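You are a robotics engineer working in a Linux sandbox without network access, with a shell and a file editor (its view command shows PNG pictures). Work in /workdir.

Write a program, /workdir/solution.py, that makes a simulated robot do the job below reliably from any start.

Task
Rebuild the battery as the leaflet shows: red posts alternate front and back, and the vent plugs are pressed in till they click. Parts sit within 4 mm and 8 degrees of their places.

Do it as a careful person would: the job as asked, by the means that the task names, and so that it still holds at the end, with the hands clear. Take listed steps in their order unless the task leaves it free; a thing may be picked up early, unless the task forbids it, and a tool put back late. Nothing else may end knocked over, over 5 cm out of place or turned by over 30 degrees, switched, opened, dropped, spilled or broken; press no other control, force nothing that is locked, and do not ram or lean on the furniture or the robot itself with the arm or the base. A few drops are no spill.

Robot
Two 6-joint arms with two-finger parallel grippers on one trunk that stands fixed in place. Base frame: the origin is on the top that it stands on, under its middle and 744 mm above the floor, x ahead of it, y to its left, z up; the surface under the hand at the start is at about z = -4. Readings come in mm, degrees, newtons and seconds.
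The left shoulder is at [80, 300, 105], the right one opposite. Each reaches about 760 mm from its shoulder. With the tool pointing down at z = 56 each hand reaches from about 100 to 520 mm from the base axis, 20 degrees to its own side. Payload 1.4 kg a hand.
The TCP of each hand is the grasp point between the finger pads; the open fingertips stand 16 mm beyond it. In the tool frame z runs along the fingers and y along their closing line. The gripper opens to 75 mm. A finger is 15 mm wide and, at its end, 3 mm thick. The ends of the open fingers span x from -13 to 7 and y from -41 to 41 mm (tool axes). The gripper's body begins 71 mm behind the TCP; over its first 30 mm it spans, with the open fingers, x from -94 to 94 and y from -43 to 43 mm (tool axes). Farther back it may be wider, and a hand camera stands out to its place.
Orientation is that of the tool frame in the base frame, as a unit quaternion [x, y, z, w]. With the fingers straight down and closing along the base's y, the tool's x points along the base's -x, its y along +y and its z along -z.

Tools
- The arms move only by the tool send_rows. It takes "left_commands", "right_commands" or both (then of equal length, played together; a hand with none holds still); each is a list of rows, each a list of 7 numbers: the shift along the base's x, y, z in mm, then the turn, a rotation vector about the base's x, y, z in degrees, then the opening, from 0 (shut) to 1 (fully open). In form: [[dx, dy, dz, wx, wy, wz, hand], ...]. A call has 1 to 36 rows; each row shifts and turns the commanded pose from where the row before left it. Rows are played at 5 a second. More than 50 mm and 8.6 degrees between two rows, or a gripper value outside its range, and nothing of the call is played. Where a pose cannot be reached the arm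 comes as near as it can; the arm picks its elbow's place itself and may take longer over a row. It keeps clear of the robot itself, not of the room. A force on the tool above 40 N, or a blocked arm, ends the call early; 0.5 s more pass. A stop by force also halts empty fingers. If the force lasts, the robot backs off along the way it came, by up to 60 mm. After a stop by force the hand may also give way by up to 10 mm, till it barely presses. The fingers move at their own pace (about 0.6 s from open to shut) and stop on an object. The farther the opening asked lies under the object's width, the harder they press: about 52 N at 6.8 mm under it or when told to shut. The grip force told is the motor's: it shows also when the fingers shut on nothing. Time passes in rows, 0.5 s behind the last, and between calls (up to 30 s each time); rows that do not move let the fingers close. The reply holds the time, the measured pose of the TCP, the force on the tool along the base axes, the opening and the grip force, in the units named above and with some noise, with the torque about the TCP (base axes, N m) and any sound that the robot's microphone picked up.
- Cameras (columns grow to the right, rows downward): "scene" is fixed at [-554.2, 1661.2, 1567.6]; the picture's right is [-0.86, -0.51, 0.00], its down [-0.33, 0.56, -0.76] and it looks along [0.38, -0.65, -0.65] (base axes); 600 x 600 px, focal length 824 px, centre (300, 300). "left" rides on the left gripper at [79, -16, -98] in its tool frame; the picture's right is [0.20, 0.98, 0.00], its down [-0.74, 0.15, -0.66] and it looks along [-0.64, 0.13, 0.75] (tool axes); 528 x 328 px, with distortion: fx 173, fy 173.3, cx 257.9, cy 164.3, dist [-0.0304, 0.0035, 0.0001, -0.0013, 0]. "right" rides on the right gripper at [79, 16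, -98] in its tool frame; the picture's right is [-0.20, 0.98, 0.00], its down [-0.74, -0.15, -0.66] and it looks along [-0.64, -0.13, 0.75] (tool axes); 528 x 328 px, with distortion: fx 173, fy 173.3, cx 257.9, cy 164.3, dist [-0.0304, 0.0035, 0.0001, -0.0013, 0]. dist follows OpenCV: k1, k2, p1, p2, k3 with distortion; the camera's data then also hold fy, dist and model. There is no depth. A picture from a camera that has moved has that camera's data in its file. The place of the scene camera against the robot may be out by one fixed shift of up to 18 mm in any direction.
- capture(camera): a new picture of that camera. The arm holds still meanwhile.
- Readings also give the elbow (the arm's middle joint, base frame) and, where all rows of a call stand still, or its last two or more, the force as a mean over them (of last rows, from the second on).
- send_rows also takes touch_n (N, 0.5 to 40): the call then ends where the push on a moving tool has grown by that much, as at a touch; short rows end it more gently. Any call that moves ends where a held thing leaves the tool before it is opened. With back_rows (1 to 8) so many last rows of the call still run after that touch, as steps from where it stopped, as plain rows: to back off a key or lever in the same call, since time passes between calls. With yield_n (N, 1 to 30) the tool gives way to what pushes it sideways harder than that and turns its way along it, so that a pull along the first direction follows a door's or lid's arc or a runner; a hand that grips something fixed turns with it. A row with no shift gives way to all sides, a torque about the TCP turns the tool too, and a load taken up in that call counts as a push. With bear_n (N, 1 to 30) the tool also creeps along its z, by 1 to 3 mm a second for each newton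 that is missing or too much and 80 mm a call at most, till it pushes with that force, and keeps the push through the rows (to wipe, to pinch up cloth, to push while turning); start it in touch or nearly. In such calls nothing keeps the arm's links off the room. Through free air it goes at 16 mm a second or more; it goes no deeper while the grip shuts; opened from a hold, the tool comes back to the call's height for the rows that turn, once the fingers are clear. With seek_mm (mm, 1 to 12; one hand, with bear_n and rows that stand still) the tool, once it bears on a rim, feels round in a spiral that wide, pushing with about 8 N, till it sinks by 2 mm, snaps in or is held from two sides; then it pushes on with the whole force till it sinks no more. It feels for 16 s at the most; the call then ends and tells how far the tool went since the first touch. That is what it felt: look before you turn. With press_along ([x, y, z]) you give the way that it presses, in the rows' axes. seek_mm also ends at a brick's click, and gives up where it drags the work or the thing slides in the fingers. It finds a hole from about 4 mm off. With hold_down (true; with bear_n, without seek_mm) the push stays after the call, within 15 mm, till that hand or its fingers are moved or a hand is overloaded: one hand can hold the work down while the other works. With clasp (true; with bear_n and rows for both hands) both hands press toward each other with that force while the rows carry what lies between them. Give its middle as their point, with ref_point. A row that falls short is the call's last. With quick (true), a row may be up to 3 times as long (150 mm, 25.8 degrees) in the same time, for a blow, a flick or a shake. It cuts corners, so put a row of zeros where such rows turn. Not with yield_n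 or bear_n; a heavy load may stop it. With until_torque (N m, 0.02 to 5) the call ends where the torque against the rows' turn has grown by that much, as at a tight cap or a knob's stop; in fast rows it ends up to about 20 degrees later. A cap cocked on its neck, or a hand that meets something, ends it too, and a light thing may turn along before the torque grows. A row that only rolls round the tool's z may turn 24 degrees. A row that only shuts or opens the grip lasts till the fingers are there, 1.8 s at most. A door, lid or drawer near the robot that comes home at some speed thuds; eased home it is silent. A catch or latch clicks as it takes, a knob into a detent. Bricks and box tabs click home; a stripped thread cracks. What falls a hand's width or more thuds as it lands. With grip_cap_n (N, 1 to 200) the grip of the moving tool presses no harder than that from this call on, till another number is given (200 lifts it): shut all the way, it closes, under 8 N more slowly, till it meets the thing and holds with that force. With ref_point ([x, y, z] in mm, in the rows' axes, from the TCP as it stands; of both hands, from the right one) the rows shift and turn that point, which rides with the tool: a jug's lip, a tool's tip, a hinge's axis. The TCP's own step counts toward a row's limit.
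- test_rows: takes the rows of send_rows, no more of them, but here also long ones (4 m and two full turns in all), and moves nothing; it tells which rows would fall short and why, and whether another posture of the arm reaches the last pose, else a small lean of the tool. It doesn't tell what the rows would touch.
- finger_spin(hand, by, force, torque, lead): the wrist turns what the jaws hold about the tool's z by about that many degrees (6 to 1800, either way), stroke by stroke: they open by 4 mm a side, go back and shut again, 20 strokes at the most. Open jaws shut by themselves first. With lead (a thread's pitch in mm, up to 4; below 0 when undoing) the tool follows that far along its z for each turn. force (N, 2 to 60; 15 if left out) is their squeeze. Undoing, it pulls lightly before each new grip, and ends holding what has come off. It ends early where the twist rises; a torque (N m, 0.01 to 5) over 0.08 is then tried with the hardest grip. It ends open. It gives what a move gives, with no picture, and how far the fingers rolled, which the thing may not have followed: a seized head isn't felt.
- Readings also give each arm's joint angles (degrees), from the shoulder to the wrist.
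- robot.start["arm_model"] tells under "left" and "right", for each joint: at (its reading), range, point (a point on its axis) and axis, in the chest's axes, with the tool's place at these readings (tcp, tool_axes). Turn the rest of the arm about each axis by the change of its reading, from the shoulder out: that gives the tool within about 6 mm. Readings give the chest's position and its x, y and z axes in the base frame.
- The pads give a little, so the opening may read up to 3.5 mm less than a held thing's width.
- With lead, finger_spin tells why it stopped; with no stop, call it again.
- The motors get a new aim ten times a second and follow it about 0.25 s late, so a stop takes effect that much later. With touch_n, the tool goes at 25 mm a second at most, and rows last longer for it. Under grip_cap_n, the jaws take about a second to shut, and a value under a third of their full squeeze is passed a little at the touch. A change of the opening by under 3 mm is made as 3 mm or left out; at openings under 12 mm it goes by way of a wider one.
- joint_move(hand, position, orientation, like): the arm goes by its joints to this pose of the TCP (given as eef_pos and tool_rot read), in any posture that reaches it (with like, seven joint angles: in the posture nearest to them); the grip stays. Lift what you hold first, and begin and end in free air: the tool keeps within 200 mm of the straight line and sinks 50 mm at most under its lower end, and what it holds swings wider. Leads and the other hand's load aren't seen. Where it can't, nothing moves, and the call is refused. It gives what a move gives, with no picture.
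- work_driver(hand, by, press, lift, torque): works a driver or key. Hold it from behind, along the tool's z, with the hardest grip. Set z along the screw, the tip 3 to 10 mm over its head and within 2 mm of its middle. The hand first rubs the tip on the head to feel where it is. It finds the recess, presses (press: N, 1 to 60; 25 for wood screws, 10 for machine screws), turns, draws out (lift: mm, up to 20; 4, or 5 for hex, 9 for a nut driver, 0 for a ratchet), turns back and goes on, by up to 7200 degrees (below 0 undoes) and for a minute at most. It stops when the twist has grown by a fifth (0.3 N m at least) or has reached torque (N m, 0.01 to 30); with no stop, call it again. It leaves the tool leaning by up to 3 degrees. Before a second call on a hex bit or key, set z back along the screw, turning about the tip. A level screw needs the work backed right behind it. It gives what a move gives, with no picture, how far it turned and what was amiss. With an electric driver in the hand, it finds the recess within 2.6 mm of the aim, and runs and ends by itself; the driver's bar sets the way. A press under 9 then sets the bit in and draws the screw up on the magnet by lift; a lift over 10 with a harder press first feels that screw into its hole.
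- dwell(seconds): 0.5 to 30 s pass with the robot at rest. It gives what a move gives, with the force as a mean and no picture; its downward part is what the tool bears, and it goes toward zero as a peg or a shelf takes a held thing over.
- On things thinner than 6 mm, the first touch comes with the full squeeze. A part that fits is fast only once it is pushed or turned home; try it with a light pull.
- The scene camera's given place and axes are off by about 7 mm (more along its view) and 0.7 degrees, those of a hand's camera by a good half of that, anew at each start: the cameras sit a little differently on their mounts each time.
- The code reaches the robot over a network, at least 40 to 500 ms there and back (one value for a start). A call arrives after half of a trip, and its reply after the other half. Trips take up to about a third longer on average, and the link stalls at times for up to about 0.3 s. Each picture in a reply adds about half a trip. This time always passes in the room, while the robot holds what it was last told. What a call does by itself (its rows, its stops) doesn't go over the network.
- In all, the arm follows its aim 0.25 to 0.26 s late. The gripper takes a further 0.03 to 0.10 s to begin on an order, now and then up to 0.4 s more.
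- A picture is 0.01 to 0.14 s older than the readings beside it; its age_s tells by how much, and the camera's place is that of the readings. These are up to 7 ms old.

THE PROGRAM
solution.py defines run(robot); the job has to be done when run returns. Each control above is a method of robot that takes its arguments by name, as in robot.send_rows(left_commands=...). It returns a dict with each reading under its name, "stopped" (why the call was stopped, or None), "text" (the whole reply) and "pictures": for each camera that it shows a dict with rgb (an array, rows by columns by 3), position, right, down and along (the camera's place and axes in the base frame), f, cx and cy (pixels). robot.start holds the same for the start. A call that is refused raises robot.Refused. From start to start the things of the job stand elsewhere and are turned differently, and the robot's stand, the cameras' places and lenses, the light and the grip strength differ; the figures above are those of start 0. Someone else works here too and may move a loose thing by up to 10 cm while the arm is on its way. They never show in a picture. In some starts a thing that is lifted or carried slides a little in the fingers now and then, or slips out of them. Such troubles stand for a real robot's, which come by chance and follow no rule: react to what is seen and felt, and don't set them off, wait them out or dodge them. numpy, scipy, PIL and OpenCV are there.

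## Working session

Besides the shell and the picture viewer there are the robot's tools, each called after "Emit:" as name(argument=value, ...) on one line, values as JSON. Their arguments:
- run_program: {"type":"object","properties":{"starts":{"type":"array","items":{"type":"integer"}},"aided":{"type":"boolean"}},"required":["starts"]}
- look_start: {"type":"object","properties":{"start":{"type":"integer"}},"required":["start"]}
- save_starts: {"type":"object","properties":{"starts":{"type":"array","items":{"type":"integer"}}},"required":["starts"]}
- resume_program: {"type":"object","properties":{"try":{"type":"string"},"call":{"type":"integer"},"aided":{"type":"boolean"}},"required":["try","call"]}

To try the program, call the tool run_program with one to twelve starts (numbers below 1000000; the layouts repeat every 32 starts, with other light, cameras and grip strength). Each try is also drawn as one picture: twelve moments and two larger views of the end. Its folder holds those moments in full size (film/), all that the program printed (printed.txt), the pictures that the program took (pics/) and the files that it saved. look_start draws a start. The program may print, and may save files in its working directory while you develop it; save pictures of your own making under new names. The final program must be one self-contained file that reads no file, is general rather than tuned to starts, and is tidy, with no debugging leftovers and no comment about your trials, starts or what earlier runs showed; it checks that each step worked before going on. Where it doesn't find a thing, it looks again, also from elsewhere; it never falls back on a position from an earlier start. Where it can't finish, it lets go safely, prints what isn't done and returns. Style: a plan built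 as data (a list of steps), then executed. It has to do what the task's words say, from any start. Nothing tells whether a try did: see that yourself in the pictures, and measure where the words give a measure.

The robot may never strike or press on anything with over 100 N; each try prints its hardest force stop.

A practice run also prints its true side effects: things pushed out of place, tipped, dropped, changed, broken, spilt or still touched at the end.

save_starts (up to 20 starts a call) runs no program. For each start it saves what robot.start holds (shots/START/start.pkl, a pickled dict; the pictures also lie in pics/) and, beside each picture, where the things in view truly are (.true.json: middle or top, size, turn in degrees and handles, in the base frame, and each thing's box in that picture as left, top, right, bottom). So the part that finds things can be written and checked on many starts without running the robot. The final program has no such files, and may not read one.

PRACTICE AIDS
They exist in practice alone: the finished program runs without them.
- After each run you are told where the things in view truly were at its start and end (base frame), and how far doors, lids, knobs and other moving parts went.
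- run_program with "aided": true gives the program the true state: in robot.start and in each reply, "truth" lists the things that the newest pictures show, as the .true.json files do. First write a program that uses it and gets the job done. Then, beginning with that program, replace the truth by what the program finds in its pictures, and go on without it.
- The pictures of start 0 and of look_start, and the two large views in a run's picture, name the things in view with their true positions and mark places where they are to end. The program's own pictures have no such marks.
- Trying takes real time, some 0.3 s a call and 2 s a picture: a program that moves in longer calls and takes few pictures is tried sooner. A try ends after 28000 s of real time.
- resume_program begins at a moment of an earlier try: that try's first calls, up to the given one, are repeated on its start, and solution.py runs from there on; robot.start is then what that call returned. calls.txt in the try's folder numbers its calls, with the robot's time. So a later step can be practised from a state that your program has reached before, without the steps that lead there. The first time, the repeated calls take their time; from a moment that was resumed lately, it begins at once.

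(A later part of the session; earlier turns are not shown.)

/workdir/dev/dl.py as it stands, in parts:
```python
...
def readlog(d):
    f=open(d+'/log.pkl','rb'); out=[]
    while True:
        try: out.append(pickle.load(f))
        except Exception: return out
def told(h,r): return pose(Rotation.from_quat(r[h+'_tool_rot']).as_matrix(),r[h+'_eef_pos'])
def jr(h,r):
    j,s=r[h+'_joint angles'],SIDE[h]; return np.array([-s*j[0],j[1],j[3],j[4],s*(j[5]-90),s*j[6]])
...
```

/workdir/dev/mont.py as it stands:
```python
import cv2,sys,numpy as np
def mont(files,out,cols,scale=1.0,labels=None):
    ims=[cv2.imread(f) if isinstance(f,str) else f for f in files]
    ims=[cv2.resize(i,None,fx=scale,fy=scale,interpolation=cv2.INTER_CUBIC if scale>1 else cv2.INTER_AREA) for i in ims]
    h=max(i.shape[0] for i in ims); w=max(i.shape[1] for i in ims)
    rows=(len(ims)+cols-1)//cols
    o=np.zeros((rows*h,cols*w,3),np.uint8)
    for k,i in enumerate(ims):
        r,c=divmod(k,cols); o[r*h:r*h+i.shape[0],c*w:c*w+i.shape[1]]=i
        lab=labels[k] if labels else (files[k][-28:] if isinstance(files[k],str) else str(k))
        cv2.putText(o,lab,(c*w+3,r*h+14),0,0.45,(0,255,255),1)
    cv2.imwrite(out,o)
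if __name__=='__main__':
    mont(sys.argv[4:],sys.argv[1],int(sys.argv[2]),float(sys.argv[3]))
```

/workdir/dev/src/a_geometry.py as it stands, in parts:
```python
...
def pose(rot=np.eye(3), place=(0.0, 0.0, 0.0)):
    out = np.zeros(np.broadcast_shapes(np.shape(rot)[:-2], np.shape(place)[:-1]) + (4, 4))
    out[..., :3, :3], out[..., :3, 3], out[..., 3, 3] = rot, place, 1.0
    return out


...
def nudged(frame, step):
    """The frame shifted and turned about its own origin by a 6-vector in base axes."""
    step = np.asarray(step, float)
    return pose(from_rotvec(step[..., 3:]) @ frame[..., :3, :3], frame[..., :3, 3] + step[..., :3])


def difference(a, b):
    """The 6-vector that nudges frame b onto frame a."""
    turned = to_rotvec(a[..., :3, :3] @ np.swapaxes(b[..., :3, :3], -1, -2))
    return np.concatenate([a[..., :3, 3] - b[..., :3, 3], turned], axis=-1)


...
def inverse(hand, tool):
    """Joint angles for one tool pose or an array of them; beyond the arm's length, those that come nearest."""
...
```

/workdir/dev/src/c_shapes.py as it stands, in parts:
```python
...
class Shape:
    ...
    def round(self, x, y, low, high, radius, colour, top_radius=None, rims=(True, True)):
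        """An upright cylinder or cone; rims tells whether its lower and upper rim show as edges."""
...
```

```bash
cd /workdir/dev; cat dl.py; ls; cd /workdir/runs/023_start14; grep -n "^40[6-9]/\|^52[0-3]/" trace.txt | cut -c1-170
```

```text
import os; os.environ['OPENBLAS_NUM_THREADS']='1'
import glob,pickle,json,re,time,sys,os
for _f in sorted(glob.glob('/workdir/dev/src/*.py')): exec(compile(open(_f).read(),_f,'exec'))
from mont import mont
np.set_printoptions(precision=2,suppress=True,linewidth=220)
def startof(d):
    s=int(re.search(r'start(\d+)',d).group(1)); return pickle.load(open(f'/workdir/shots/{s}/start.pkl','rb'))
def loadp(d):
    st=startof(d); cal={h:Calibration(h,st) for h in SIDE}; out=[]
    for f in sorted(glob.glob(d+'/pics/*.png'),key=lambda f:int(f.split('/')[-1].split('_')[0])):
        h=f[:-4].split('_')[-1]
        if h=='scene': continue
        p=json.load(open(f[:-3]+'json')); p['rgb']=cv2.imread(f)[...,::-1].copy()
        v=View(h,p,cal[h],0.); v.file=f; out.append(v)
    return out,cal
def truth(d):
    s=int(re.search(r'start(\d+)',d).group(1))%32; return json.load(open(f'/workdir/shots/{s}/pics/000_scene.true.json'))['things']
def loadc(d):
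    vs,cal=loadp(d); Ps,err,P=pickle.load(open(d+'/cal.pkl','rb'))
    for h in SIDE: cal[h].errors=err[h]
    for v in vs: v.pose=cal[v.hand].true_tool(v.joints)@cal[v.hand].mount
    for v,p in zip(vs,Ps): v.pose=p
    return vs,cal
def crop(rgb,x0,y0,x1,y1,s,gamma=1.0,grid=10,pts=None):
    im=cv2.resize((255*(rgb[y0:y1,x0:x1,::-1]/255.)**gamma).astype(np.uint8),None,fx=s,fy=s,interpolation=cv2.INTER_CUBIC)
    if grid:
        for x in range(-(-x0//grid)*grid,x1,grid):
            X=int((x-x0+.5)*s); cv2.putText(im,str(x),(X-10,10),0,.35,(0,255,255))
            for y in range(-(-y0//grid)*grid,y1,grid):
                Y=int((y-y0+.5)*s); cv2.circle(im,(X,Y),1,(0,255,255),-1)
                if x-x0<grid: cv2.putText(im,str(y),(0,Y+4),0,.35,(0,255,255))
    if pts is not None:
        for p in pts: cv2.circle(im,(int((p[0]-x0+.5)*s*4-2),int((p[1]-y0+.5)*s*4-2)),4,(255,0,255),-1,cv2.LINE_AA,2)
    return im
def tri(obs):
    A=np.zeros((3,3));b=np.zeros(3)
    for o,r in obs: P=np.eye(3)-np.outer(r,r);A+=P;b+=P@o
    X=np.linalg.solve(A,b); return X,np.array([norm(np.cross(X-o,r)) for o,r in obs])
def overlay(v,things,size=330,focus=None,pad=12,g=.7):
    pts=[]
    for t in things:
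        P=apply(t.pose,t.shape.outline(apply(inv(t.pose),[v.pose[:3,3]])[0])[0]); pts.append(v.project(P[in_sight(v,P,things)]))
    if focus is False: return crop(v.rgb,0,0,528,328,size/528,g,0,np.vstack(pts+[np.zeros((0,2))]))
    f=v.project(apply(things[0].pose,things[0].shape.skin[:,:3])); c=(f.min(0)+f.max(0))/2; r=min(160,int((f.max(0)-f.min(0)).max()/2+pad))
    x0=int(np.clip(c[0]-r,0,528-2*r));y0=int(np.clip(c[1]-r,0,328-2*r))
    return crop(v.rgb,x0,y0,x0+2*r,y0+2*r,size/(2*r),g,0,np.vstack(pts))
def readlog(d):
    f=open(d+'/log.pkl','rb'); out=[]
    while True:
        try: out.append(pickle.load(f))
        except Exception: return out
def told(h,r): return pose(Rotation.from_quat(r[h+'_tool_rot']).as_matrix(),r[h+'_eef_pos'])
def jr(h,r):
    j,s=r[h+'_joint angles'],SIDE[h]; return np.array([-s*j[0],j[1],j[3],j[4],s*(j[5]-90),s*j[6]])
def loadrun(d,most=9999):
    L=readlog(d); st=L[0][2]; cal={h:Calibration(h,st) for h in SIDE}; out=[]; last=dict(st)
    fs=sorted(glob.glob(d+'/pics/*.png'),key=lambda f:int(f.split('/')[-1].split('_')[0])); fs=[f for f in fs if '/000_' not in f]
    for n,kw,r in L[1:]:
        if n!='capture': last.update(r); continue
        if len(out)>=most: break
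        h=kw['camera']; f=fs.pop(0); assert h in f
        p=dict(r['pictures'][h]); p['rgb']=cv2.imread(f)[...,::-1].copy()
        v=View(h,p,cal[h],0.); v.opening=last[h+'_grip_width']; v.file=f; v.all={k:inverse(k,told(k,last)) for k in SIDE}
        if v.light is None: v.light=[o for o in out if o.hand==h][-1].light
        out.append(v)
    return out,cal
def masks(vs,cal):
    for v in vs: mask_robot(v,v.pose@inv(cal[v.hand].mount),v.opening,np.vstack([cal[h].links(v.all[h]) for h in SIDE]))
SHAPES={'lead plate pack':PACK,'battery lid':LID,'lead link':LINK,'vent plug':PLUG,'plus terminal cover':COVER}
NAME={PACK:'pack',LID:'lid',LINK:'link',PLUG:'plug',COVER:'cover',CASE:'case'}
def alltruth(d):
    out={}
    for t in truth(d)+[t for n,kw,r in readlog(d)[:98] for t in r.get('truth',[])]:
        if t['name'] in SHAPES: out[tuple(np.round(np.array(t['centre'])/1))]=t
    res=[]
    for t in out.values():
        if not any(norm(np.subtract(t['centre'],o['centre']))<3 for o in res): res.append(t)
    return res
def ds(d):
    """calibrated survey of a run"""
    if isinstance(d,int): d=DS[d]
    vs,cal=loadrun(d,64)
    if not os.path.exists(d+'/cal.pkl'):
        masks(vs,cal); t0=time.time(); calibrate(vs,cal); masks(vs,cal); dt=time.time()-t0; A=[];B=[]
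        tr=alltruth(d); z0=min(t['foot_top_z'][0] for t in tr if t['tilt']==0)
        for t in tr:
            if t['tilt']>0: continue
            T=pose(turn(2,t['yaw']+180),np.add(t['centre'],[0,0,-z0])); w=near(vs,T[:3,3],12)
            f=fit(Thing(SHAPES[t['name']],T),w,[14,8,2,1,1,3]); f=fit(f,w,[3,3,3,1,1,3])
            if f.score>.6: A.append(f.place);B.append(T[:3,3])
        A=np.array(A);B=np.array(B); a,b=(A-A.mean(0))*[1,1,0],(B-B.mean(0))*[1,1,0]; R=turn(2,np.degrees(np.arctan2(np.cross(a,b)[:,2].sum(),(a*b).sum()))); G=pose(R,(B.mean(0)-R@A.mean(0))*[1,1,0])
        print(d,'%.0fs'%dt,len(adjust.debug[1]),len(tr),len(A),'rms',np.sqrt(((apply(G,A)-B)**2).mean(0)),'G',difference(G,np.eye(4))[[0,1,5]],'zero',cal['left'].errors[9:12].round(1),cal['right'].errors[9:12].round(1),flush=True)
        pickle.dump(([v.pose for v in vs],{h:cal[h].errors for h in SIDE},shift(z=z0)@G),open(d+'/cal.pkl','wb'))
    Ps,err,G=pickle.load(open(d+'/cal.pkl','rb'))
    for h in SIDE: cal[h].errors=err[h]
    for v,p in zip(vs,Ps): v.pose=p
    masks(vs,cal)
    return vs,cal,G
def near(vs,p,n):
    ok=[v for v in vs if in_sight(v,np.array([p]),[])[0]]
    return sorted(ok,key=lambda v:norm(v.pose[:3,3]-p))[:n]
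DS={int(re.search(r'start(\d+)',f).group(1)):os.path.dirname(f) for f in sorted(glob.glob('/workdir/runs/*/things.pkl'))}
BYNAME={v:k for k,v in NAME.items()}
def things_of(s): return [Thing(BYNAME[n],p,sc) for n,p,sc in pickle.load(open(DS[s]+'/things.pkl','rb'))]
def ortho(vs,z=6,area=((-60,-700),(720,800)),cell=1.6,things=()):
    area=np.array(area,float); x,y=np.meshgrid(np.arange(area[1,0],area[0,0],-cell),np.arange(area[1,1],area[0,1],-cell),indexing='ij'); P=np.stack([x,y,0*x+z],-1).astype(np.float32)
    acc=np.zeros(P.shape,np.float32); W=np.zeros(x.shape,np.float32)
    for v in vs:
        px=v.project(P).astype(np.float32); w=cv2.remap(v.clear,px,None,0)*(250/norm(P-v.pose[:3,3]))**14
        acc+=cv2.remap(v.rgb,px,None,1)*w[...,None]; W+=w
    im=np.ascontiguousarray((255*(acc/(W[...,None]+1e-30)/255)**.8).astype(np.uint8)[...,::-1])
    for t in things:
        p=((area[1]-t.place[:2])/cell)[::-1].astype(int); cv2.circle(im,tuple(p.tolist()),int(min(t.shape.radius,40)/cell)+3,(255,0,255),1)
    return im
def snaps(d):
    f=open(d+'/snaps.pkl','rb'); out=[]
    while True:
        try: tag,n,P,fo,c,di,cl,th=pickle.load(f)
        except EOFError: return out
        out.append((tag,n,P,[Thing(BYNAME[a],b,s) for a,b,s in th]))
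def trace(*a): pass
def snap(*a): pass
def miss(t): return ''
at.py
brief.sh
dl.py
e1.py
e2.py
e3.py
e4.py
e5.py
ed.py
harness.py
mont.py
o1
o2
old
q1.py
q10.py
q11.py
q12.py
q13.py
q14.py
q15.py
q16.py
q17.py
q18.py
q19.py
q2.py
q20.py
q21.py
q22.py
q23.py
q24.py
q25.py
q26.py
q27.py
q28.py
q29.py
q3.py
q30.py
q31.py
q32.py
q4.py
q5.py
q6.py
q7.py
q8.py
q9.py
sn.py
src
surv.py
x1.py
x2.py
x3.py
x4.py
x5.py
x6.py
301:406/120 t718  look 0.87 [ 1.7  0.7 -0.6 -0.1 -2.2  0.0] T[-3.1 -0.6  0.5] t0/2
302:407/120 t720    settle [-3.6  2.3 -7.7  0.4  0.1 -0.0] [-0.3 -2.6  6.8 -3.8  0.2  0.2]
303:408/120 t722    settle [-1.6  5.4 -9.7  1.1  0.9  0.3] [ 0.2 -0.6  3.4 -1.3 -0.1  0.1]
304:409/120 t725    settle [-3.5  3.0 -7.1  1.2  0.6 -0.2] [-0.2 -0.1  1.8 -0.3  0.2 -0.0]
305:409/120 t725 MISHAP the hand is held up above it
375:520/143 t963  look 0.59 [-1.0 -0.3 -0.6 11.9 -2.9 -1.0] T[ 2.3 -3.9  3.5] t80/12
376:521/143 t966    settle [-3.8  2.0 -4.3  0.5  0.1  0.2] [-0.2 -1.6  3.9 -2.0  0.2  0.5]
377:522/143 t968    settle [-0.5  0.5  2.6 -0.2 -0.4 -0.0] [-0.0 -0.9  1.1 -0.5  0.1  0.0]
378:523/143 t970    settle [-3.4  2.5 -7.4  1.1  0.8 -0.1] [-0.2  0.1  1.5 -0.3  0.2  0.1]
379:523/143 t970 MISHAP the hand is held up above it
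```

```bash
cd /workdir/dev; sed -n '/^PITCH/,$p' src/c_shapes.py; cat src/b_camera.py | sed -n '/^class Calibration/,/^class View/p'
```

```text
PITCH, POST_OFFSET, CASE_HEIGHT, PACK_DEPTH = 29.0, 25.0, 90.0, 29.5
CELLS = (np.arange(6) - 2.5) * PITCH


def pack_shape():
    """A plate pack standing on end, its red post toward +y."""
    shape = Shape(5.0)
    shape.box((-11.5, -36.5, -54.0), (11.5, 36.5, 15.0), (GREY, ANY, ANY), edges=False)
    shape.box((-10.3, -37.8, -54.8), (10.3, 37.8, 17.0), ANY)
    shape.spacing = 3.0
    for y, colour in ((POST_OFFSET, RED), (-POST_OFFSET, GREY)):
        shape.box((-11.4, y - 7.0, 15.5), (11.4, y + 7.0, 22.3), colour)
        shape.round(0.0, y, 22.3, 52.5, 4.45, GREY, rims=(colour == RED, False))
        shape.round(0.0, y, 52.5, 55.0, 4.45, colour, 2.7, rims=(colour == RED, True))
    return shape.finish()


def lid_shape():
    shape = Shape(6.0)
    shape.box((-93.0, -46.5, -12.0), (93.0, 46.5, 2.0), GREY)
    for x in CELLS:
        shape.round(x, 0.0, 2.0, 12.0, 8.5, GREY)
        shape.circle(np.array([x, 0.0, 12.0]), 5.7, GREY, hole=True)
        for y in (-POST_OFFSET, POST_OFFSET):
            shape.circle(np.array([x, y, 2.0]), 5.8, GREY, hole=True)
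    return shape.finish()


def link_shape():
    shape = Shape(2.5)
    shape.box((-9.0, -5.7, -5.2), (9.0, 5.7, 5.2), GREY, edges=False)
    for side in (-1.0, 1.0):
        shape.round(side * PITCH / 2, 0.0, -5.5, 5.5, 8.0, GREY)
        for face in (-1.0, 1.0):
            shape.line((-9.0, 5.7 * side, 5.2 * face), (9.0, 5.7 * side, 5.2 * face), face * UP, (0, side, 0), GREY)
            shape.circle(np.array([side * PITCH / 2, 0.0, 5.5 * face]), 5.35, GREY, face * UP, hole=True)
    return shape.finish()


def plug_shape():
    shape = Shape(2.0)
    shape.round(0.0, 0.0, -1.3, 9.7, 8.9, YELLOW)
    shape.round(0.0, 0.0, -8.0, -1.3, 5.7, YELLOW, rims=(False, False))
    shape.round(0.0, 0.0, -10.5, -8.0, 4.6, YELLOW, 5.7, rims=(True, False))
    return shape.finish()


def cover_shape():
    shape = Shape(2.0)
    shape.round(0.0, 0.0, -10.5, 10.5, 8.9, RED)
    shape.circle(np.array([0.0, 0.0, -10.5]), 5.3, RED, -UP, hole=True)
    return shape.finish()


def case_shape():
    """The case, with its origin in the middle of its rim, cell 1 toward -x and the label toward -y."""
    shape = Shape(8.0)
    shape.box((-89.0, -43.0, -CASE_HEIGHT), (89.0, 43.0, 0.0), BLACK)
    for side in (-1.0, 1.0):
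        for x in CELLS:
            shape.line((x + 13.0 * side, -39.0, 0.0), (x + 13.0 * side, 39.0, 0.0), UP, (-side, 0, 0), ANY, 1)
            shape.line((x - 13.0, 39.2 * side, 0.0), (x + 13.0, 39.2 * side, 0.0), UP, (0, -side, 0), ANY, 1)
        shape.line((52.0 * side, -43.0, -62.0), (52.0 * side, -43.0, -23.3), (0, -1, 0), (side, 0, 0), YELLOW, 1)
        height = -42.7 + 19.4 * side
        shape.line((-52.0, -43.0, height), (52.0, -43.0, height), (0, -1, 0), side * UP, YELLOW, 1)
    x, y, z = shape.skin[:, :3].T
    shape.skin[(np.abs(x) < 52.0) & (y < -42.0) & (np.abs(z + 42.7) < 19.4), 6] = YELLOW
    return shape.finish()


PACK, LID, LINK, PLUG, COVER, CASE = pack_shape(), lid_shape(), link_shape(), plug_shape(), cover_shape(), case_shape()
class Calibration:
    """How one arm's true joint angles and its camera's mount differ from what the robot tells."""

    SAG = np.array([0.0, 0.045, 0.08, 0.4, 0.9, 0.8])
    SPREAD = np.ravel([[3.0, 3.0, 3.0, 0.3, 0.3, 0.3],          # the camera's mount
                       [1.5, 1.5, 1.5, 3.0, 3.0, 3.0],          # the joints' zeros
                       [0.01, 0.05, 0.05, 0.4, 0.4, 0.4],       # their sag, in degrees for each N m
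                       [15.0, 6.0, 6.0, 1.2, 1.2, 0.01]])       # the arm's foot

    def __init__(self, hand, start):
        model = start["arm_model"][hand]
        tool = pose(Rotation.from_matrix(np.transpose(model["tool_axes"])).as_matrix(), start[hand + "_eef_pos"])
        self.hand = hand
        self.told_mount = inv(tool) @ told_camera_pose(start["pictures"][hand])
        self.errors = np.zeros(len(self.SPREAD))

    @property
    def mount(self):
        return nudged(self.told_mount, self.errors[:6])

    @property
    def foot(self):
        base = pose(place=arm_base(self.hand))
        return nudged(base, self.errors[18:]) @ inv(base)

    def joint_errors(self, joints, load):
        torques = gravity_torques(*arm_chain(self.hand, joints), load)
        return self.errors[6:12] + (self.SAG + self.errors[12:18]) * torques

    def true_tool(self, joints, load=0.0):
        return self.foot @ forward(self.hand, joints + self.joint_errors(joints, load))

    def links(self, joints):
        return apply(self.foot, link_balls(self.hand, joints + self.errors[6:12]))

    def reading_for(self, tool, load=0.0):
        """The joint readings at which the tool truly has this pose (or these)."""
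        joints = inverse(self.hand, inv(self.foot) @ tool)
        return joints - self.joint_errors(joints - self.errors[6:12], load)

    def camera_and_slopes(self, view, slack):
        """The camera's pose, and how it moves with the errors and with the joints' slack in this view."""
        points, axes, tool = arm_chain(self.hand, view.joints + self.joint_errors(view.joints, view.load) + slack)
        torques = gravity_torques(points, axes, tool, view.load)
        points, axes, tool = apply(self.foot, points), axes @ self.foot[:3, :3].T, self.foot @ tool
        camera = tool @ self.mount
        by_foot = np.eye(6)
        by_foot[:3, 3:] = np.radians(cross_matrices(points[0] - camera[:3, 3]))
        by_joint = np.vstack([np.radians(np.cross(axes, camera[:3, 3] - points)).T, axes.T])
        by_mount = np.kron(np.eye(2), tool[:3, :3])
        return camera, np.hstack([by_mount, by_joint, by_joint * torques, by_foot]), by_joint


def laid_flat(view, corner, size, cell, colours):
    """The picture's brightness on a grid on the bench (rows along y), and where it has these colours."""
    x, y = np.meshgrid(*(corner[k] + np.arange(size[k], dtype=np.float32) * cell for k in (0, 1)))
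    pixels = view.project(np.stack([x, y, 0 * x], -1)).astype(np.float32)
    flat = cv2.remap(cv2.cvtColor(view.rgb, cv2.COLOR_RGB2GRAY), pixels, None, cv2.INTER_CUBIC,
                     borderMode=cv2.BORDER_REPLICATE)
    plain = colour_classes(cv2.blur(view.rgb, (3, 3)), view.light)[..., colours].sum(2) > 0.4
    plain = cv2.morphologyEx(view.clear * plain, cv2.MORPH_CLOSE, np.ones((4, 4)))
    return flat, cv2.remap(plain, pixels, None, cv2.INTER_NEAREST)


def bench_features(view, cell=1.8, half=210):
    """SIFT features of the bench and its boards: their places and descriptors."""
    corner = view.pose[:2, 3] - half * cell
    flat, usable = laid_flat(view, corner, (2 * half, 2 * half), cell, [GREEN, WOOD])
    sift = cv2.SIFT_create(0, contrastThreshold=0.004, enable_precise_upscale=True)
    keys = {key.pt: key for key in sift.detect(flat, cv2.erode(usable, np.ones((3, 3)))) if key.size < 14}
    keys = sorted(keys.values(), key=lambda key: -key.response)[:1000]
    if len(keys) < 10:
        return np.zeros((0, 3)), np.zeros((0, 128), np.float32)
    for key in keys:
        key.angle = 0.0
    keys, descriptors = sift.compute(flat, keys)
    places = np.array([key.pt for key in keys]) * cell + corner
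    return np.column_stack([places, np.zeros(len(places))]), np.sqrt(descriptors / descriptors.sum(1, keepdims=True))


def match_features(a, b, rays_a, rays_b, reach):
    """Index pairs of features that look alike and agree with one relative pose of the two cameras."""
    none = np.zeros((0, 2), int)
    if min(len(rays_a), len(rays_b)) < 10:
        return none
    likeness = a[1] @ b[1].T
    first, second = np.arange(len(likeness)), likeness.argmax(1)
    best = likeness[first, second]
    mutual = likeness.max(0)[second] <= best
    likeness[first, second] = 0.0
    good = mutual & (best > 0.88) & (1 - best < 0.6 * (1 - likeness.max(1))) & (norm(a[0] - b[0][second]) < reach)
    first, second = first[good], second[good]
    if len(first) < 12:
        return none
    _, agree = cv2.findEssentialMat(rays_a[first, :2] / rays_a[first, 2:], rays_b[second, :2] / rays_b[second, 2:],
                                    np.eye(3), cv2.USAC_FAST, 0.99, 0.006, 300)
    return none if agree is None or agree.sum() < 12 else np.column_stack([first, second])[agree.ravel() > 0]


def feature_tracks(views):
    """Sightings of points seen in several views: the view, the point and the ray in camera axes."""
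    features = [bench_features(view) for view in views]
    rays = [unit(apply(inv(view.pose), found[0])) for view, found in zip(views, features)]
    starts = np.cumsum([0] + [len(r) for r in rays])
    pairs = []
    for a in range(len(views)):
        for b in range(a):
            apart = norm(views[a].pose[:3, 3] - views[b].pose[:3, 3])
            if apart < 450.0:
                matches = match_features(features[a], features[b], rays[a], rays[b], 80.0 + 0.6 * apart)
                pairs.append(matches + [starts[a], starts[b]])
    pairs = np.vstack(pairs)
    graph = sparse.coo_matrix((np.ones(len(pairs)), pairs.T), (starts[-1], starts[-1]))
    track = connected_components(graph, directed=False)[1]
    view = np.repeat(np.arange(len(views)), np.diff(starts))
    sightings = np.bincount(track)
    distinct = np.bincount(np.unique(track * len(views) + view) // len(views))
    keep = ((sightings >= 3) & (sightings == distinct))[track]
    return view[keep], np.unique(track[keep], return_inverse=True)[1], np.vstack(rays)[keep]


def patch_tracks(views, cell=1.5, window=25):
    """Sightings of patches of the bare bench, found by matching each view with the mean of all."""
    size, reach = np.ceil((AREA[1] - AREA[0]) / cell).astype(int), 380.0
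    total, weights, pieces = np.zeros(size[::-1], np.float32), np.zeros(size[::-1], np.float32), []
    for view in views:
        low, high = (np.clip((view.pose[:2, 3] + way - AREA[0]) // cell, 0, size).astype(int) for way in (-reach, reach))
        flat, bare = laid_flat(view, AREA[0] + low * cell, high - low, cell, [GREEN])
        bare = cv2.erode(bare, np.ones((5, 5))).astype(np.float32)
        logs = np.log(flat.astype(np.float32) + 6.0)
        smooth = cv2.GaussianBlur(logs * bare, (0, 0), 4.0) / (cv2.GaussianBlur(bare, (0, 0), 4.0) + 1e-6)
        grain = cv2.GaussianBlur(np.clip(1500.0 * (logs - smooth), -120, 120) * bare, (0, 0), 0.8)
        region = np.s_[low[1]:high[1], low[0]:high[0]]
        total[region] += grain
        weights[region] += bare
        pieces.append((low, region, (grain + 128.5).astype(np.uint8), cv2.blur(bare, (window, window)) > 0.9))
    mean = (total / np.maximum(weights, 1.0) + 128.5).astype(np.uint8)
    patches = cv2.goodFeaturesToTrack(mean, 1200, 1e-4, 14, mask=(weights > 3.5).astype(np.uint8), blockSize=15)[:, 0]
    sightings = []
    for k, (view, (low, region, grain, bare)) in enumerate(zip(views, pieces)):
        which = np.flatnonzero(sample(bare.astype(np.uint8), patches - low, cv2.INTER_NEAREST))
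        if len(which):
            before = (patches[which] - low).astype(np.float32)
            after = cv2.calcOpticalFlowPyrLK(mean[region].copy(), grain, before, None, winSize=(window, window),
                                             maxLevel=1)[0]
            around = np.mgrid[-10:11:2, -10:11:2].reshape(2, -1).T
            a, b = (sample(image, at[:, None] + around) - 128.0 for image, at in ((mean[region], before), (grain, after)))
            good = (np.sum(unit(a) * unit(b), 1) > 0.55) & (norm(after - before) < 5.0)
            places = np.column_stack([(after[good] + low) * cell + AREA[0], np.zeros(good.sum())])
            sightings.append((np.full(good.sum(), k), which[good], unit(apply(inv(view.pose), places))))
    view, patch, ray = map(np.concatenate, zip(*sightings))
    return view, np.unique(patch, return_inverse=True)[1], ray


def adjust(views, calibrations, tracks, scales, flatness, slack_spread=0.12):
    """Bundle adjustment of the arms' errors on points within flatness of the bench, which becomes z = 0."""
    view, point, ray = tracks
    count, size = point.max() + 1, len(Calibration.SPREAD)
    block = {hand: slice(k * size, (k + 1) * size) for k, hand in enumerate(SIDE)}
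    stiffness = np.concatenate([Calibration.SPREAD, Calibration.SPREAD, np.full(6 * len(views), slack_spread)]) ** -2.0
    state = np.concatenate([*(calibrations[hand].errors for hand in SIDE), np.zeros(6 * len(views))])
    rows = np.arange(len(view) + 1)
    places = None
    for scale in scales:
        slopes = np.zeros((len(views), 6, len(state)))
        for k, each in enumerate(views):
            own = slice(2 * size + 6 * k, 2 * size + 6 * k + 6)
            calibrations[each.hand].errors = state[block[each.hand]].copy()
            each.pose, slopes[k, :, block[each.hand]], slopes[k, :, own] = \
                calibrations[each.hand].camera_and_slopes(each, state[own])
        slopes = slopes.reshape(-1, len(state))
        cameras = np.array([each.pose for each in views])[view]
        seen = np.einsum("nij,nj->ni", cameras[:, :3, :3], ray)
        if scale > 4.0 or places is None:
            across = np.eye(3) - seen[:, :, None] * seen[:, None, :]
            left, right = np.tile(np.diag([1e-6, 1e-6, flatness ** -2]), (count, 1, 1)), np.zeros((count, 3, 1))
            np.add.at(left, point, across)
            np.add.at(right, point, across @ cameras[:, :3, 3:])
            places = np.linalg.solve(left, right)[..., 0]
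        offset = places[point] - cameras[:, :3, 3]
        toward = unit(offset)
        miss = 200.0 * norm(toward - seen)
        weight = (500.0 / np.sqrt(1.0 + (miss / scale) ** 2) / max(1.0, scale))[:, None, None]
        by_place = weight * (np.eye(3) - toward[:, :, None] * toward[:, None, :]) / norm(offset)[:, None, None]
        by_camera = np.concatenate([-by_place, weight * np.radians(cross_matrices(seen))], 2)
        residual = ((toward - seen) * weight[:, 0]).ravel()
        curvature = np.tile(np.diag([1e-3, 1e-3, flatness ** -2]), (count, 1, 1))
        np.add.at(curvature, point, by_place.transpose(0, 2, 1) @ by_place)
        softness = sparse.bsr_matrix((np.linalg.inv(curvature), np.arange(count), np.arange(count + 1))).tocsr()
        by_place = sparse.bsr_matrix((by_place, point, rows), (3 * len(view), 3 * count)).tocsr()
        by_camera = sparse.bsr_matrix((by_camera, view, rows), (3 * len(view), 6 * len(views))).tocsr()
        coupling, pull = by_camera.T @ by_place, by_place.T @ residual + (places * UP).ravel() / flatness ** 2
        normal = slopes.T @ (by_camera.T @ by_camera - coupling @ softness @ coupling.T).toarray() @ slopes
        gradient = slopes.T @ (by_camera.T @ residual - coupling @ (softness @ pull))
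        step = -np.linalg.solve(normal + np.diag(stiffness), gradient + stiffness * state)
        state += step
        places -= (softness @ (pull + coupling.T @ (slopes @ step))).reshape(-1, 3)
    adjust.debug = (state, miss, view, normal + np.diag(stiffness), places)  #DEV


def calibrate(views, calibrations):
    """Finds the arms' errors from views of the bench, and sets the views' poses."""
    adjust(views, calibrations, feature_tracks(views), (20.0, 10.0, 5.0, 3.0, 2.0, 1.0, 1.0, 0.6, 0.6, 0.6), 8.0)
    for _ in range(2):
        adjust(views, calibrations, patch_tracks(views), (2.0, 1.0, 0.5, 0.4, 0.4), 0.5)
```

```bash
cd /workdir/dev; sed -n '/^SIDE/,$p' src/a_geometry.py | head -110; cat q17.py; python3 q17.py 023_start14 left 404 409 t
```

```text
SIDE = {"left": 1.0, "right": -1.0}
UP = np.array([0.0, 0.0, 1.0])
TOOL_DOWN = np.diag([-1.0, 1.0, -1.0])
UPPER_ARM, FOREARM, WRIST_DROP = 264.0, np.array([245.0, 0.0, 60.0]), 74.0
WRIST_TO_TCP = np.array([44.0, 0.0, 166.3])
JOINT_LOW = np.array([-140.0, -86.0, 30.0, -86.0, -86.0, -116.5])
JOINT_HIGH = np.array([140.0, 116.0, 173.0, 87.0, 86.0, 116.5])
JOINT_STOPS = np.array([[-147.0, -87.9, 24.0, -87.9, -87.9, -117.9], [147.0, 117.9, 174.9, 87.9, 87.9, 117.9]])
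HIGH = np.array([0.0, -5.0, 85.0, 80.0, 0.0, 0.0])
FULL_OPENING = 75.0
AREA = np.array([[-180.0, -900.0], [810.0, 990.0]])


def turn(axis, degrees):
    """Rotation matrices about a coordinate axis (0, 1 or 2), for one angle or an array of them."""
    angle = np.radians(degrees)
    i, j = (axis + 1) % 3, (axis + 2) % 3
    rot = np.zeros(np.shape(angle) + (3, 3))
    rot[..., axis, axis] = 1.0
    rot[..., i, i] = rot[..., j, j] = np.cos(angle)
    rot[..., j, i] = np.sin(angle)
    rot[..., i, j] = -rot[..., j, i]
    return rot


def pose(rot=np.eye(3), place=(0.0, 0.0, 0.0)):
    out = np.zeros(np.broadcast_shapes(np.shape(rot)[:-2], np.shape(place)[:-1]) + (4, 4))
    out[..., :3, :3], out[..., :3, 3], out[..., 3, 3] = rot, place, 1.0
    return out


def shift(x=0.0, y=0.0, z=0.0):
    return pose(place=(x, y, z))


def lifted(frame, height):
    return pose(frame[..., :3, :3], frame[..., :3, 3] + np.multiply.outer(height, UP))


def inv(frame):
    return np.linalg.inv(frame)


def apply(frame, points):
    """Points (n x 3) given in a frame, or in each of several frames, in the outer axes."""
    return np.asarray(points) @ np.swapaxes(frame[..., :3, :3], -1, -2) + frame[..., None, :3, 3]


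def norm(vectors):
    return np.sqrt(np.sum(np.square(vectors), axis=-1))


def unit(vectors):
    return vectors / np.maximum(norm(vectors), 1e-9)[..., None]


def wrap(degrees):
    return (degrees + 180.0) % 360.0 - 180.0


def heading(vector):
    return np.degrees(np.arctan2(vector[..., 1], vector[..., 0]))


def angle_between(a, b):
    return np.degrees(np.arccos(np.clip(np.sum(a * b, axis=-1), -1.0, 1.0)))


def to_rotvec(rot):
    return np.degrees(Rotation.from_matrix(rot).as_rotvec())


def from_rotvec(vector):
    return Rotation.from_rotvec(np.radians(vector)).as_matrix()


def nudged(frame, step):
    """The frame shifted and turned about its own origin by a 6-vector in base axes."""
    step = np.asarray(step, float)
    return pose(from_rotvec(step[..., 3:]) @ frame[..., :3, :3], frame[..., :3, 3] + step[..., :3])


def difference(a, b):
    """The 6-vector that nudges frame b onto frame a."""
    turned = to_rotvec(a[..., :3, :3] @ np.swapaxes(b[..., :3, :3], -1, -2))
    return np.concatenate([a[..., :3, 3] - b[..., :3, 3], turned], axis=-1)


def cross_matrices(vectors):
    return np.cross(np.eye(3), vectors[..., None, :])


def arm_base(hand):
    return np.array([60.0, 300.0 * SIDE[hand], 105.0])


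def arm_chain(hand, joints):
    """For joint angles (... x 6): a point on each joint's axis, the axes, and the tool's pose."""
    q = np.moveaxis(np.asarray(joints, float), -1, 0)
    swing = turn(2, q[0])
    shoulder = arm_base(hand) + 20.0 * swing[..., 0]
    elbow = shoulder + UPPER_ARM * (swing @ turn(1, q[1]))[..., 2]
    knuckle = elbow + swing @ turn(1, q[1] + q[2] - 90.0) @ FOREARM
    pitched = swing @ turn(1, q[1] + q[2] + q[3] - 180.0)
    wrist = knuckle - WRIST_DROP * pitched[..., 2]
    leaned = pitched @ turn(0, q[4])
    tool = leaned @ turn(2, q[5]) @ TOOL_DOWN
    points = [shoulder - 20.0 * swing[..., 0], shoulder, elbow, knuckle, wrist, wrist]
    axes = [swing[..., 2], swing[..., 1], swing[..., 1], swing[..., 1], pitched[..., 0], leaned[..., 2]]
    return np.stack(points, -2), np.stack(axes, -2), pose(tool, wrist + tool @ WRIST_TO_TCP)
exec(open('/workdir/dev/dl.py').read())
d='/workdir/runs/'+sys.argv[1]; h=sys.argv[2]; lo,hi=map(int,sys.argv[3:5])
L=readlog(d); cmd=told(h,L[0][2])
for i,(n,kw,r) in enumerate(L):
    if n=='send_rows':
        for row in kw.get(h+'_commands',[]): cmd=nudged(cmd,row[:6])
    if n=='joint_move' and kw['hand']==h: cmd=pose(Rotation.from_quat(kw['orientation']).as_matrix(),kw['position'])
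    if n in('send_rows','joint_move'):
        if lo<=i<hi: print(i,n[:4],len(kw.get(h+'_commands',[])),told(h,r)[:3,3].round(0),'told-cmd',difference(told(h,r),cmd).round(0),jr(h,r).round(0),[l[:400] for l in r['text'].splitlines() if 'short' in l or 'stopped' in l] if len(sys.argv)>5 else '')
        if r.get('stopped'): cmd=told(h,r)
404 send 3 [335. -83.  66.] told-cmd [ 2. -1. -1.  1. -0.  0.] [-56.  57.  32.  85.  -1. -29.] []
405 send 11 [ 347. -124.   69.] told-cmd [-0. -2.  1.  0.  1. -1.] [-55.  57.  32.  77.   6.  36.] []
407 send 8 [ 352. -124.   60.] told-cmd [ 4. -2.  8. -0. -0.  0.] [-55.  59.  30.  77.   7.  36.] []
408 send 8 [ 350. -127.   62.] told-cmd [ 1. -2.  3.  0.  0. -0.] [-55.  57.  34.  74.   7.  36.] []
```

```bash
cd /workdir/dev; cat > q33.py <<'E'
exec(open('/workdir/dev/dl.py').read())
d='/workdir/runs/'+sys.argv[1]; h=sys.argv[2]; lo,hi=map(int,sys.argv[3:5])
L=readlog(d); cmd=told(h,L[0][2])
for i,(n,kw,r) in enumerate(L):
    if n=='send_rows':
        for row in kw.get(h+'_commands',[]): cmd=nudged(cmd,row[:6])
    if n=='joint_move' and kw['hand']==h: cmd=pose(Rotation.from_quat(kw['orientation']).as_matrix(),kw['position'])
    if n in('send_rows','joint_move'):
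        if lo<=i<hi: print(i,n[:4],len(kw.get(h+'_commands',[])),told(h,r)[:3,3].round(0),'t-c',difference(told(h,r),cmd)[:3].round(1),'J',jr(h,r).round(1),'cmdJ',inverse(h,cmd).round(1),'F',r[h+'_wrist_force'])
        if r.get('stopped'): cmd=told(h,r)
E
python3 q33.py 023_start14 left 366 374;python3 q33.py 023_start14 left 398 411; python3 q33.py 023_start14 left 558 564; python3 q33.py 023_start14 left 631 637
```

```text
366 send 3 [239. 191. 158.] t-c [ 3.  -0.6  0.6] J [-29.2 -16.3 109.9  75.9   8.4  48.4] cmdJ [-29.5 -16.8 110.4  76.1   8.6  48.7] F [-2.2, 1.3, -3.6]
367 send 17 [341. -79.  73.] t-c [6.4 0.6 6.1] J [-54.6  53.5  37.5  81.5  -4.5 -29.8] cmdJ [-55.   52.4  41.   79.6  -5.2 -30.1] F [-3.9, 5.2, -1.7]
369 send 8 [338. -81.  52.] t-c [2.4 0.3 0.6] J [-54.9  53.6  42.2  77.7  -5.  -30.1] cmdJ [-55.1  52.2  45.   75.9  -5.1 -30. ] F [-3.5, 4.6, -1.5]
370 send 8 [336. -82.  51.] t-c [ 2.5  0.2 -0.3] J [-55.   53.   43.8  76.7  -5.1 -30.2] cmdJ [-55.2  51.2  46.8  74.7  -5.2 -29.9] F [2.9, -3.6, 0.7]
371 send 9 [336. -84.  34.] t-c [ 3.3 -1.7  3.5] J [-55.1  52.1  49.   71.8  -5.1 -30.2] cmdJ [-55.2  50.7  52.3  69.7  -5.2 -29.9] F [1.1, -0.7, 0.0]
372 send 6 [336. -82.  31.] t-c [ 3.5 -1.2  2.1] J [-55.1  51.6  50.8  70.6  -5.1 -30. ] cmdJ [-55.2  50.4  53.4  69.1  -5.2 -29.7] F [-2.1, 2.2, -1.7]
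373 send 2 [335. -82.  31.] t-c [ 3.3 -1.5  2.3] J [-55.1  51.6  50.8  70.6  -5.1 -30. ] cmdJ [-55.2  50.4  53.4  69.1  -5.2 -29.7] F [3.7, -4.4, 2.0]
398 send 21 [333. -80.  66.] t-c [2.4 1.8 4.5] J [-56.4  52.3  41.7  79.3  -1.2 -28.9] cmdJ [-56.6  51.6  43.9  77.6  -1.7 -29.1] F [2.1, -1.4, 1.2]
399 send 8 [332. -82.  64.] t-c [ 1.3 -0.4  3.2] J [-56.6  52.8  41.1  79.5  -1.6 -29.2] cmdJ [-56.6  51.6  43.9  77.6  -1.7 -29.1] F [-3.7, 4.4, -3.2]
401 send 1 [333. -84.  58.] t-c [ 2.  -2.5  6.3] J [-56.6  55.9  36.8  81.8  -1.6 -29.2] cmdJ [-56.7  55.4  39.3  80.6  -1.6 -29.1] F [-2.1, 3.9, -0.7]
402 send 10 [333. -82.  38.] t-c [ 2.2 -0.5  2.5] J [-56.6  55.8  41.6  78.1  -1.2 -29.2] cmdJ [-56.7  54.5  44.6  76.1  -1.6 -29. ] F [-2.2, 3.9, -0.1]
403 send 2 [333. -81.  35.] t-c [ 1.7  0.7 -0.5] J [-56.6  55.8  42.4  77.7  -1.3 -29.2] cmdJ [-56.7  54.5  44.6  76.1  -1.6 -29. ] F [3.1, -3.0, -0.2]
404 send 3 [335. -83.  66.] t-c [ 2.1 -1.  -1.3] J [-56.4  57.3  32.2  85.1  -1.3 -29.3] cmdJ [-56.4  54.9  36.5  82.7  -1.7 -29.4] F [-0.6, 0.3, -0.8]
405 send 11 [ 347. -124.   69.] t-c [-0.2 -1.8  0.5] J [-55.1  57.3  31.6  76.6   6.3  35.7] cmdJ [-55.2  54.5  37.1  73.3   7.2  36.7] F [3.6, -7.6, 2.6]
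407 send 8 [ 352. -124.   60.] t-c [ 3.7 -2.1  7.7] J [-54.8  59.2  30.   76.9   7.   36.2] cmdJ [-55.1  56.6  36.6  73.2   7.2  36.5] F [1.9, -3.1, 1.2]
408 send 8 [ 350. -127.   62.] t-c [ 0.9 -2.   2.7] J [-55.3  57.1  33.5  74.3   7.2  36.4] cmdJ [-55.2  54.8  38.6  71.2   7.3  36.6] F [-6.5, 11.0, -3.2]
409 send 8 [ 352. -125.   60.] t-c [ 2.1  0.1 -1.3] J [-54.9  56.8  34.8  73.5   7.1  36.5] cmdJ [-55.1  54.6  38.6  71.2   7.3  36.7] F [1.1, -3.2, 0.1]
410 send 2 [ 351. -125.   59.] t-c [ 1.7  0.2 -1.9] J [-55.   56.8  34.8  73.5   7.1  36.5] cmdJ [-55.2  54.6  38.6  71.2   7.4  36.6] F [-1.2, 1.0, -0.8]
558 send 10 [ 349. -119.   79.] t-c [ 3.6 -1.2 10.3] J [-54.6  56.3  31.4  77.   -9.9 -29.2] cmdJ [-55.   54.3  37.4  73.5  -9.4 -29.2] F [0.2, 0.3, 1.0]
560 send 8 [ 348. -121.   56.] t-c [ 3.1 -0.8  4.3] J [-54.9  59.8  29.7  77.3  -9.4 -29.5] cmdJ [-55.1  57.3  35.3  74.   -9.4 -29.1] F [-2.1, 2.3, -0.7]
561 send 8 [ 348. -125.   61.] t-c [ 1.7 -1.2  2.8] J [-55.3  58.5  31.1  75.8  -9.3 -29.1] cmdJ [-55.3  55.6  37.3  72.   -9.4 -28.9] F [4.9, -6.8, 2.9]
562 send 8 [ 349. -124.   62.] t-c [ 2.8 -0.2  0.9] J [-55.1  58.1  31.8  75.4  -9.3 -29.1] cmdJ [-55.2  55.3  37.3  72.   -9.5 -28.9] F [-2.9, 4.8, -2.1]
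563 send 2 [ 350. -126.   67.] t-c [ 4.1 -1.6  6. ] J [-55.1  58.1  30.7  75.8  -9.3 -29.1] cmdJ [-55.3  55.3  37.3  72.   -9.5 -28.9] F [1.6, -2.7, 0.2]
631 send 23 [ 348. -116.   68.] t-c [ 1.9  0.9 -1. ] J [ -63.9   43.7   61.1   67.8   12.5 -111.6] cmdJ [ -64.2   43.3   61.8   67.4   12.7 -111.8] F [1.6, -3.8, 1.5]
633 send 8 [ 347. -120.   56.] t-c [ 1.2 -0.8  2.2] J [ -64.4   44.4   63.    64.9   13.1 -111.7] cmdJ [ -64.4   44.2   63.6   64.6   12.7 -111.7] F [0.7, 1.3, 0.1]
634 send 8 [ 347. -120.   54.] t-c [ 1.7 -1.3  2.1] J [ -64.4   44.3   63.3   64.7   12.9 -111.7] cmdJ [ -64.3   44.1   64.    64.5   12.4 -111.7] F [0.4, -0.6, 0.1]
635 send 9 [ 346. -120.   35.] t-c [ 1.2 -1.2  3.1] J [ -64.4   44.8   66.8   60.7   12.8 -111.6] cmdJ [ -64.4   44.7   67.4   60.4   12.4 -111.6] F [-0.3, 1.6, 0.1]
636 send 6 [ 346. -120.   35.] t-c [ 1.4 -1.8  3.9] J [ -64.5   44.9   66.7   60.8   12.8 -111.7] cmdJ [ -64.4   44.8   67.5   60.4   12.3 -111.6] F [0.7, -2.8, 0.4]
```

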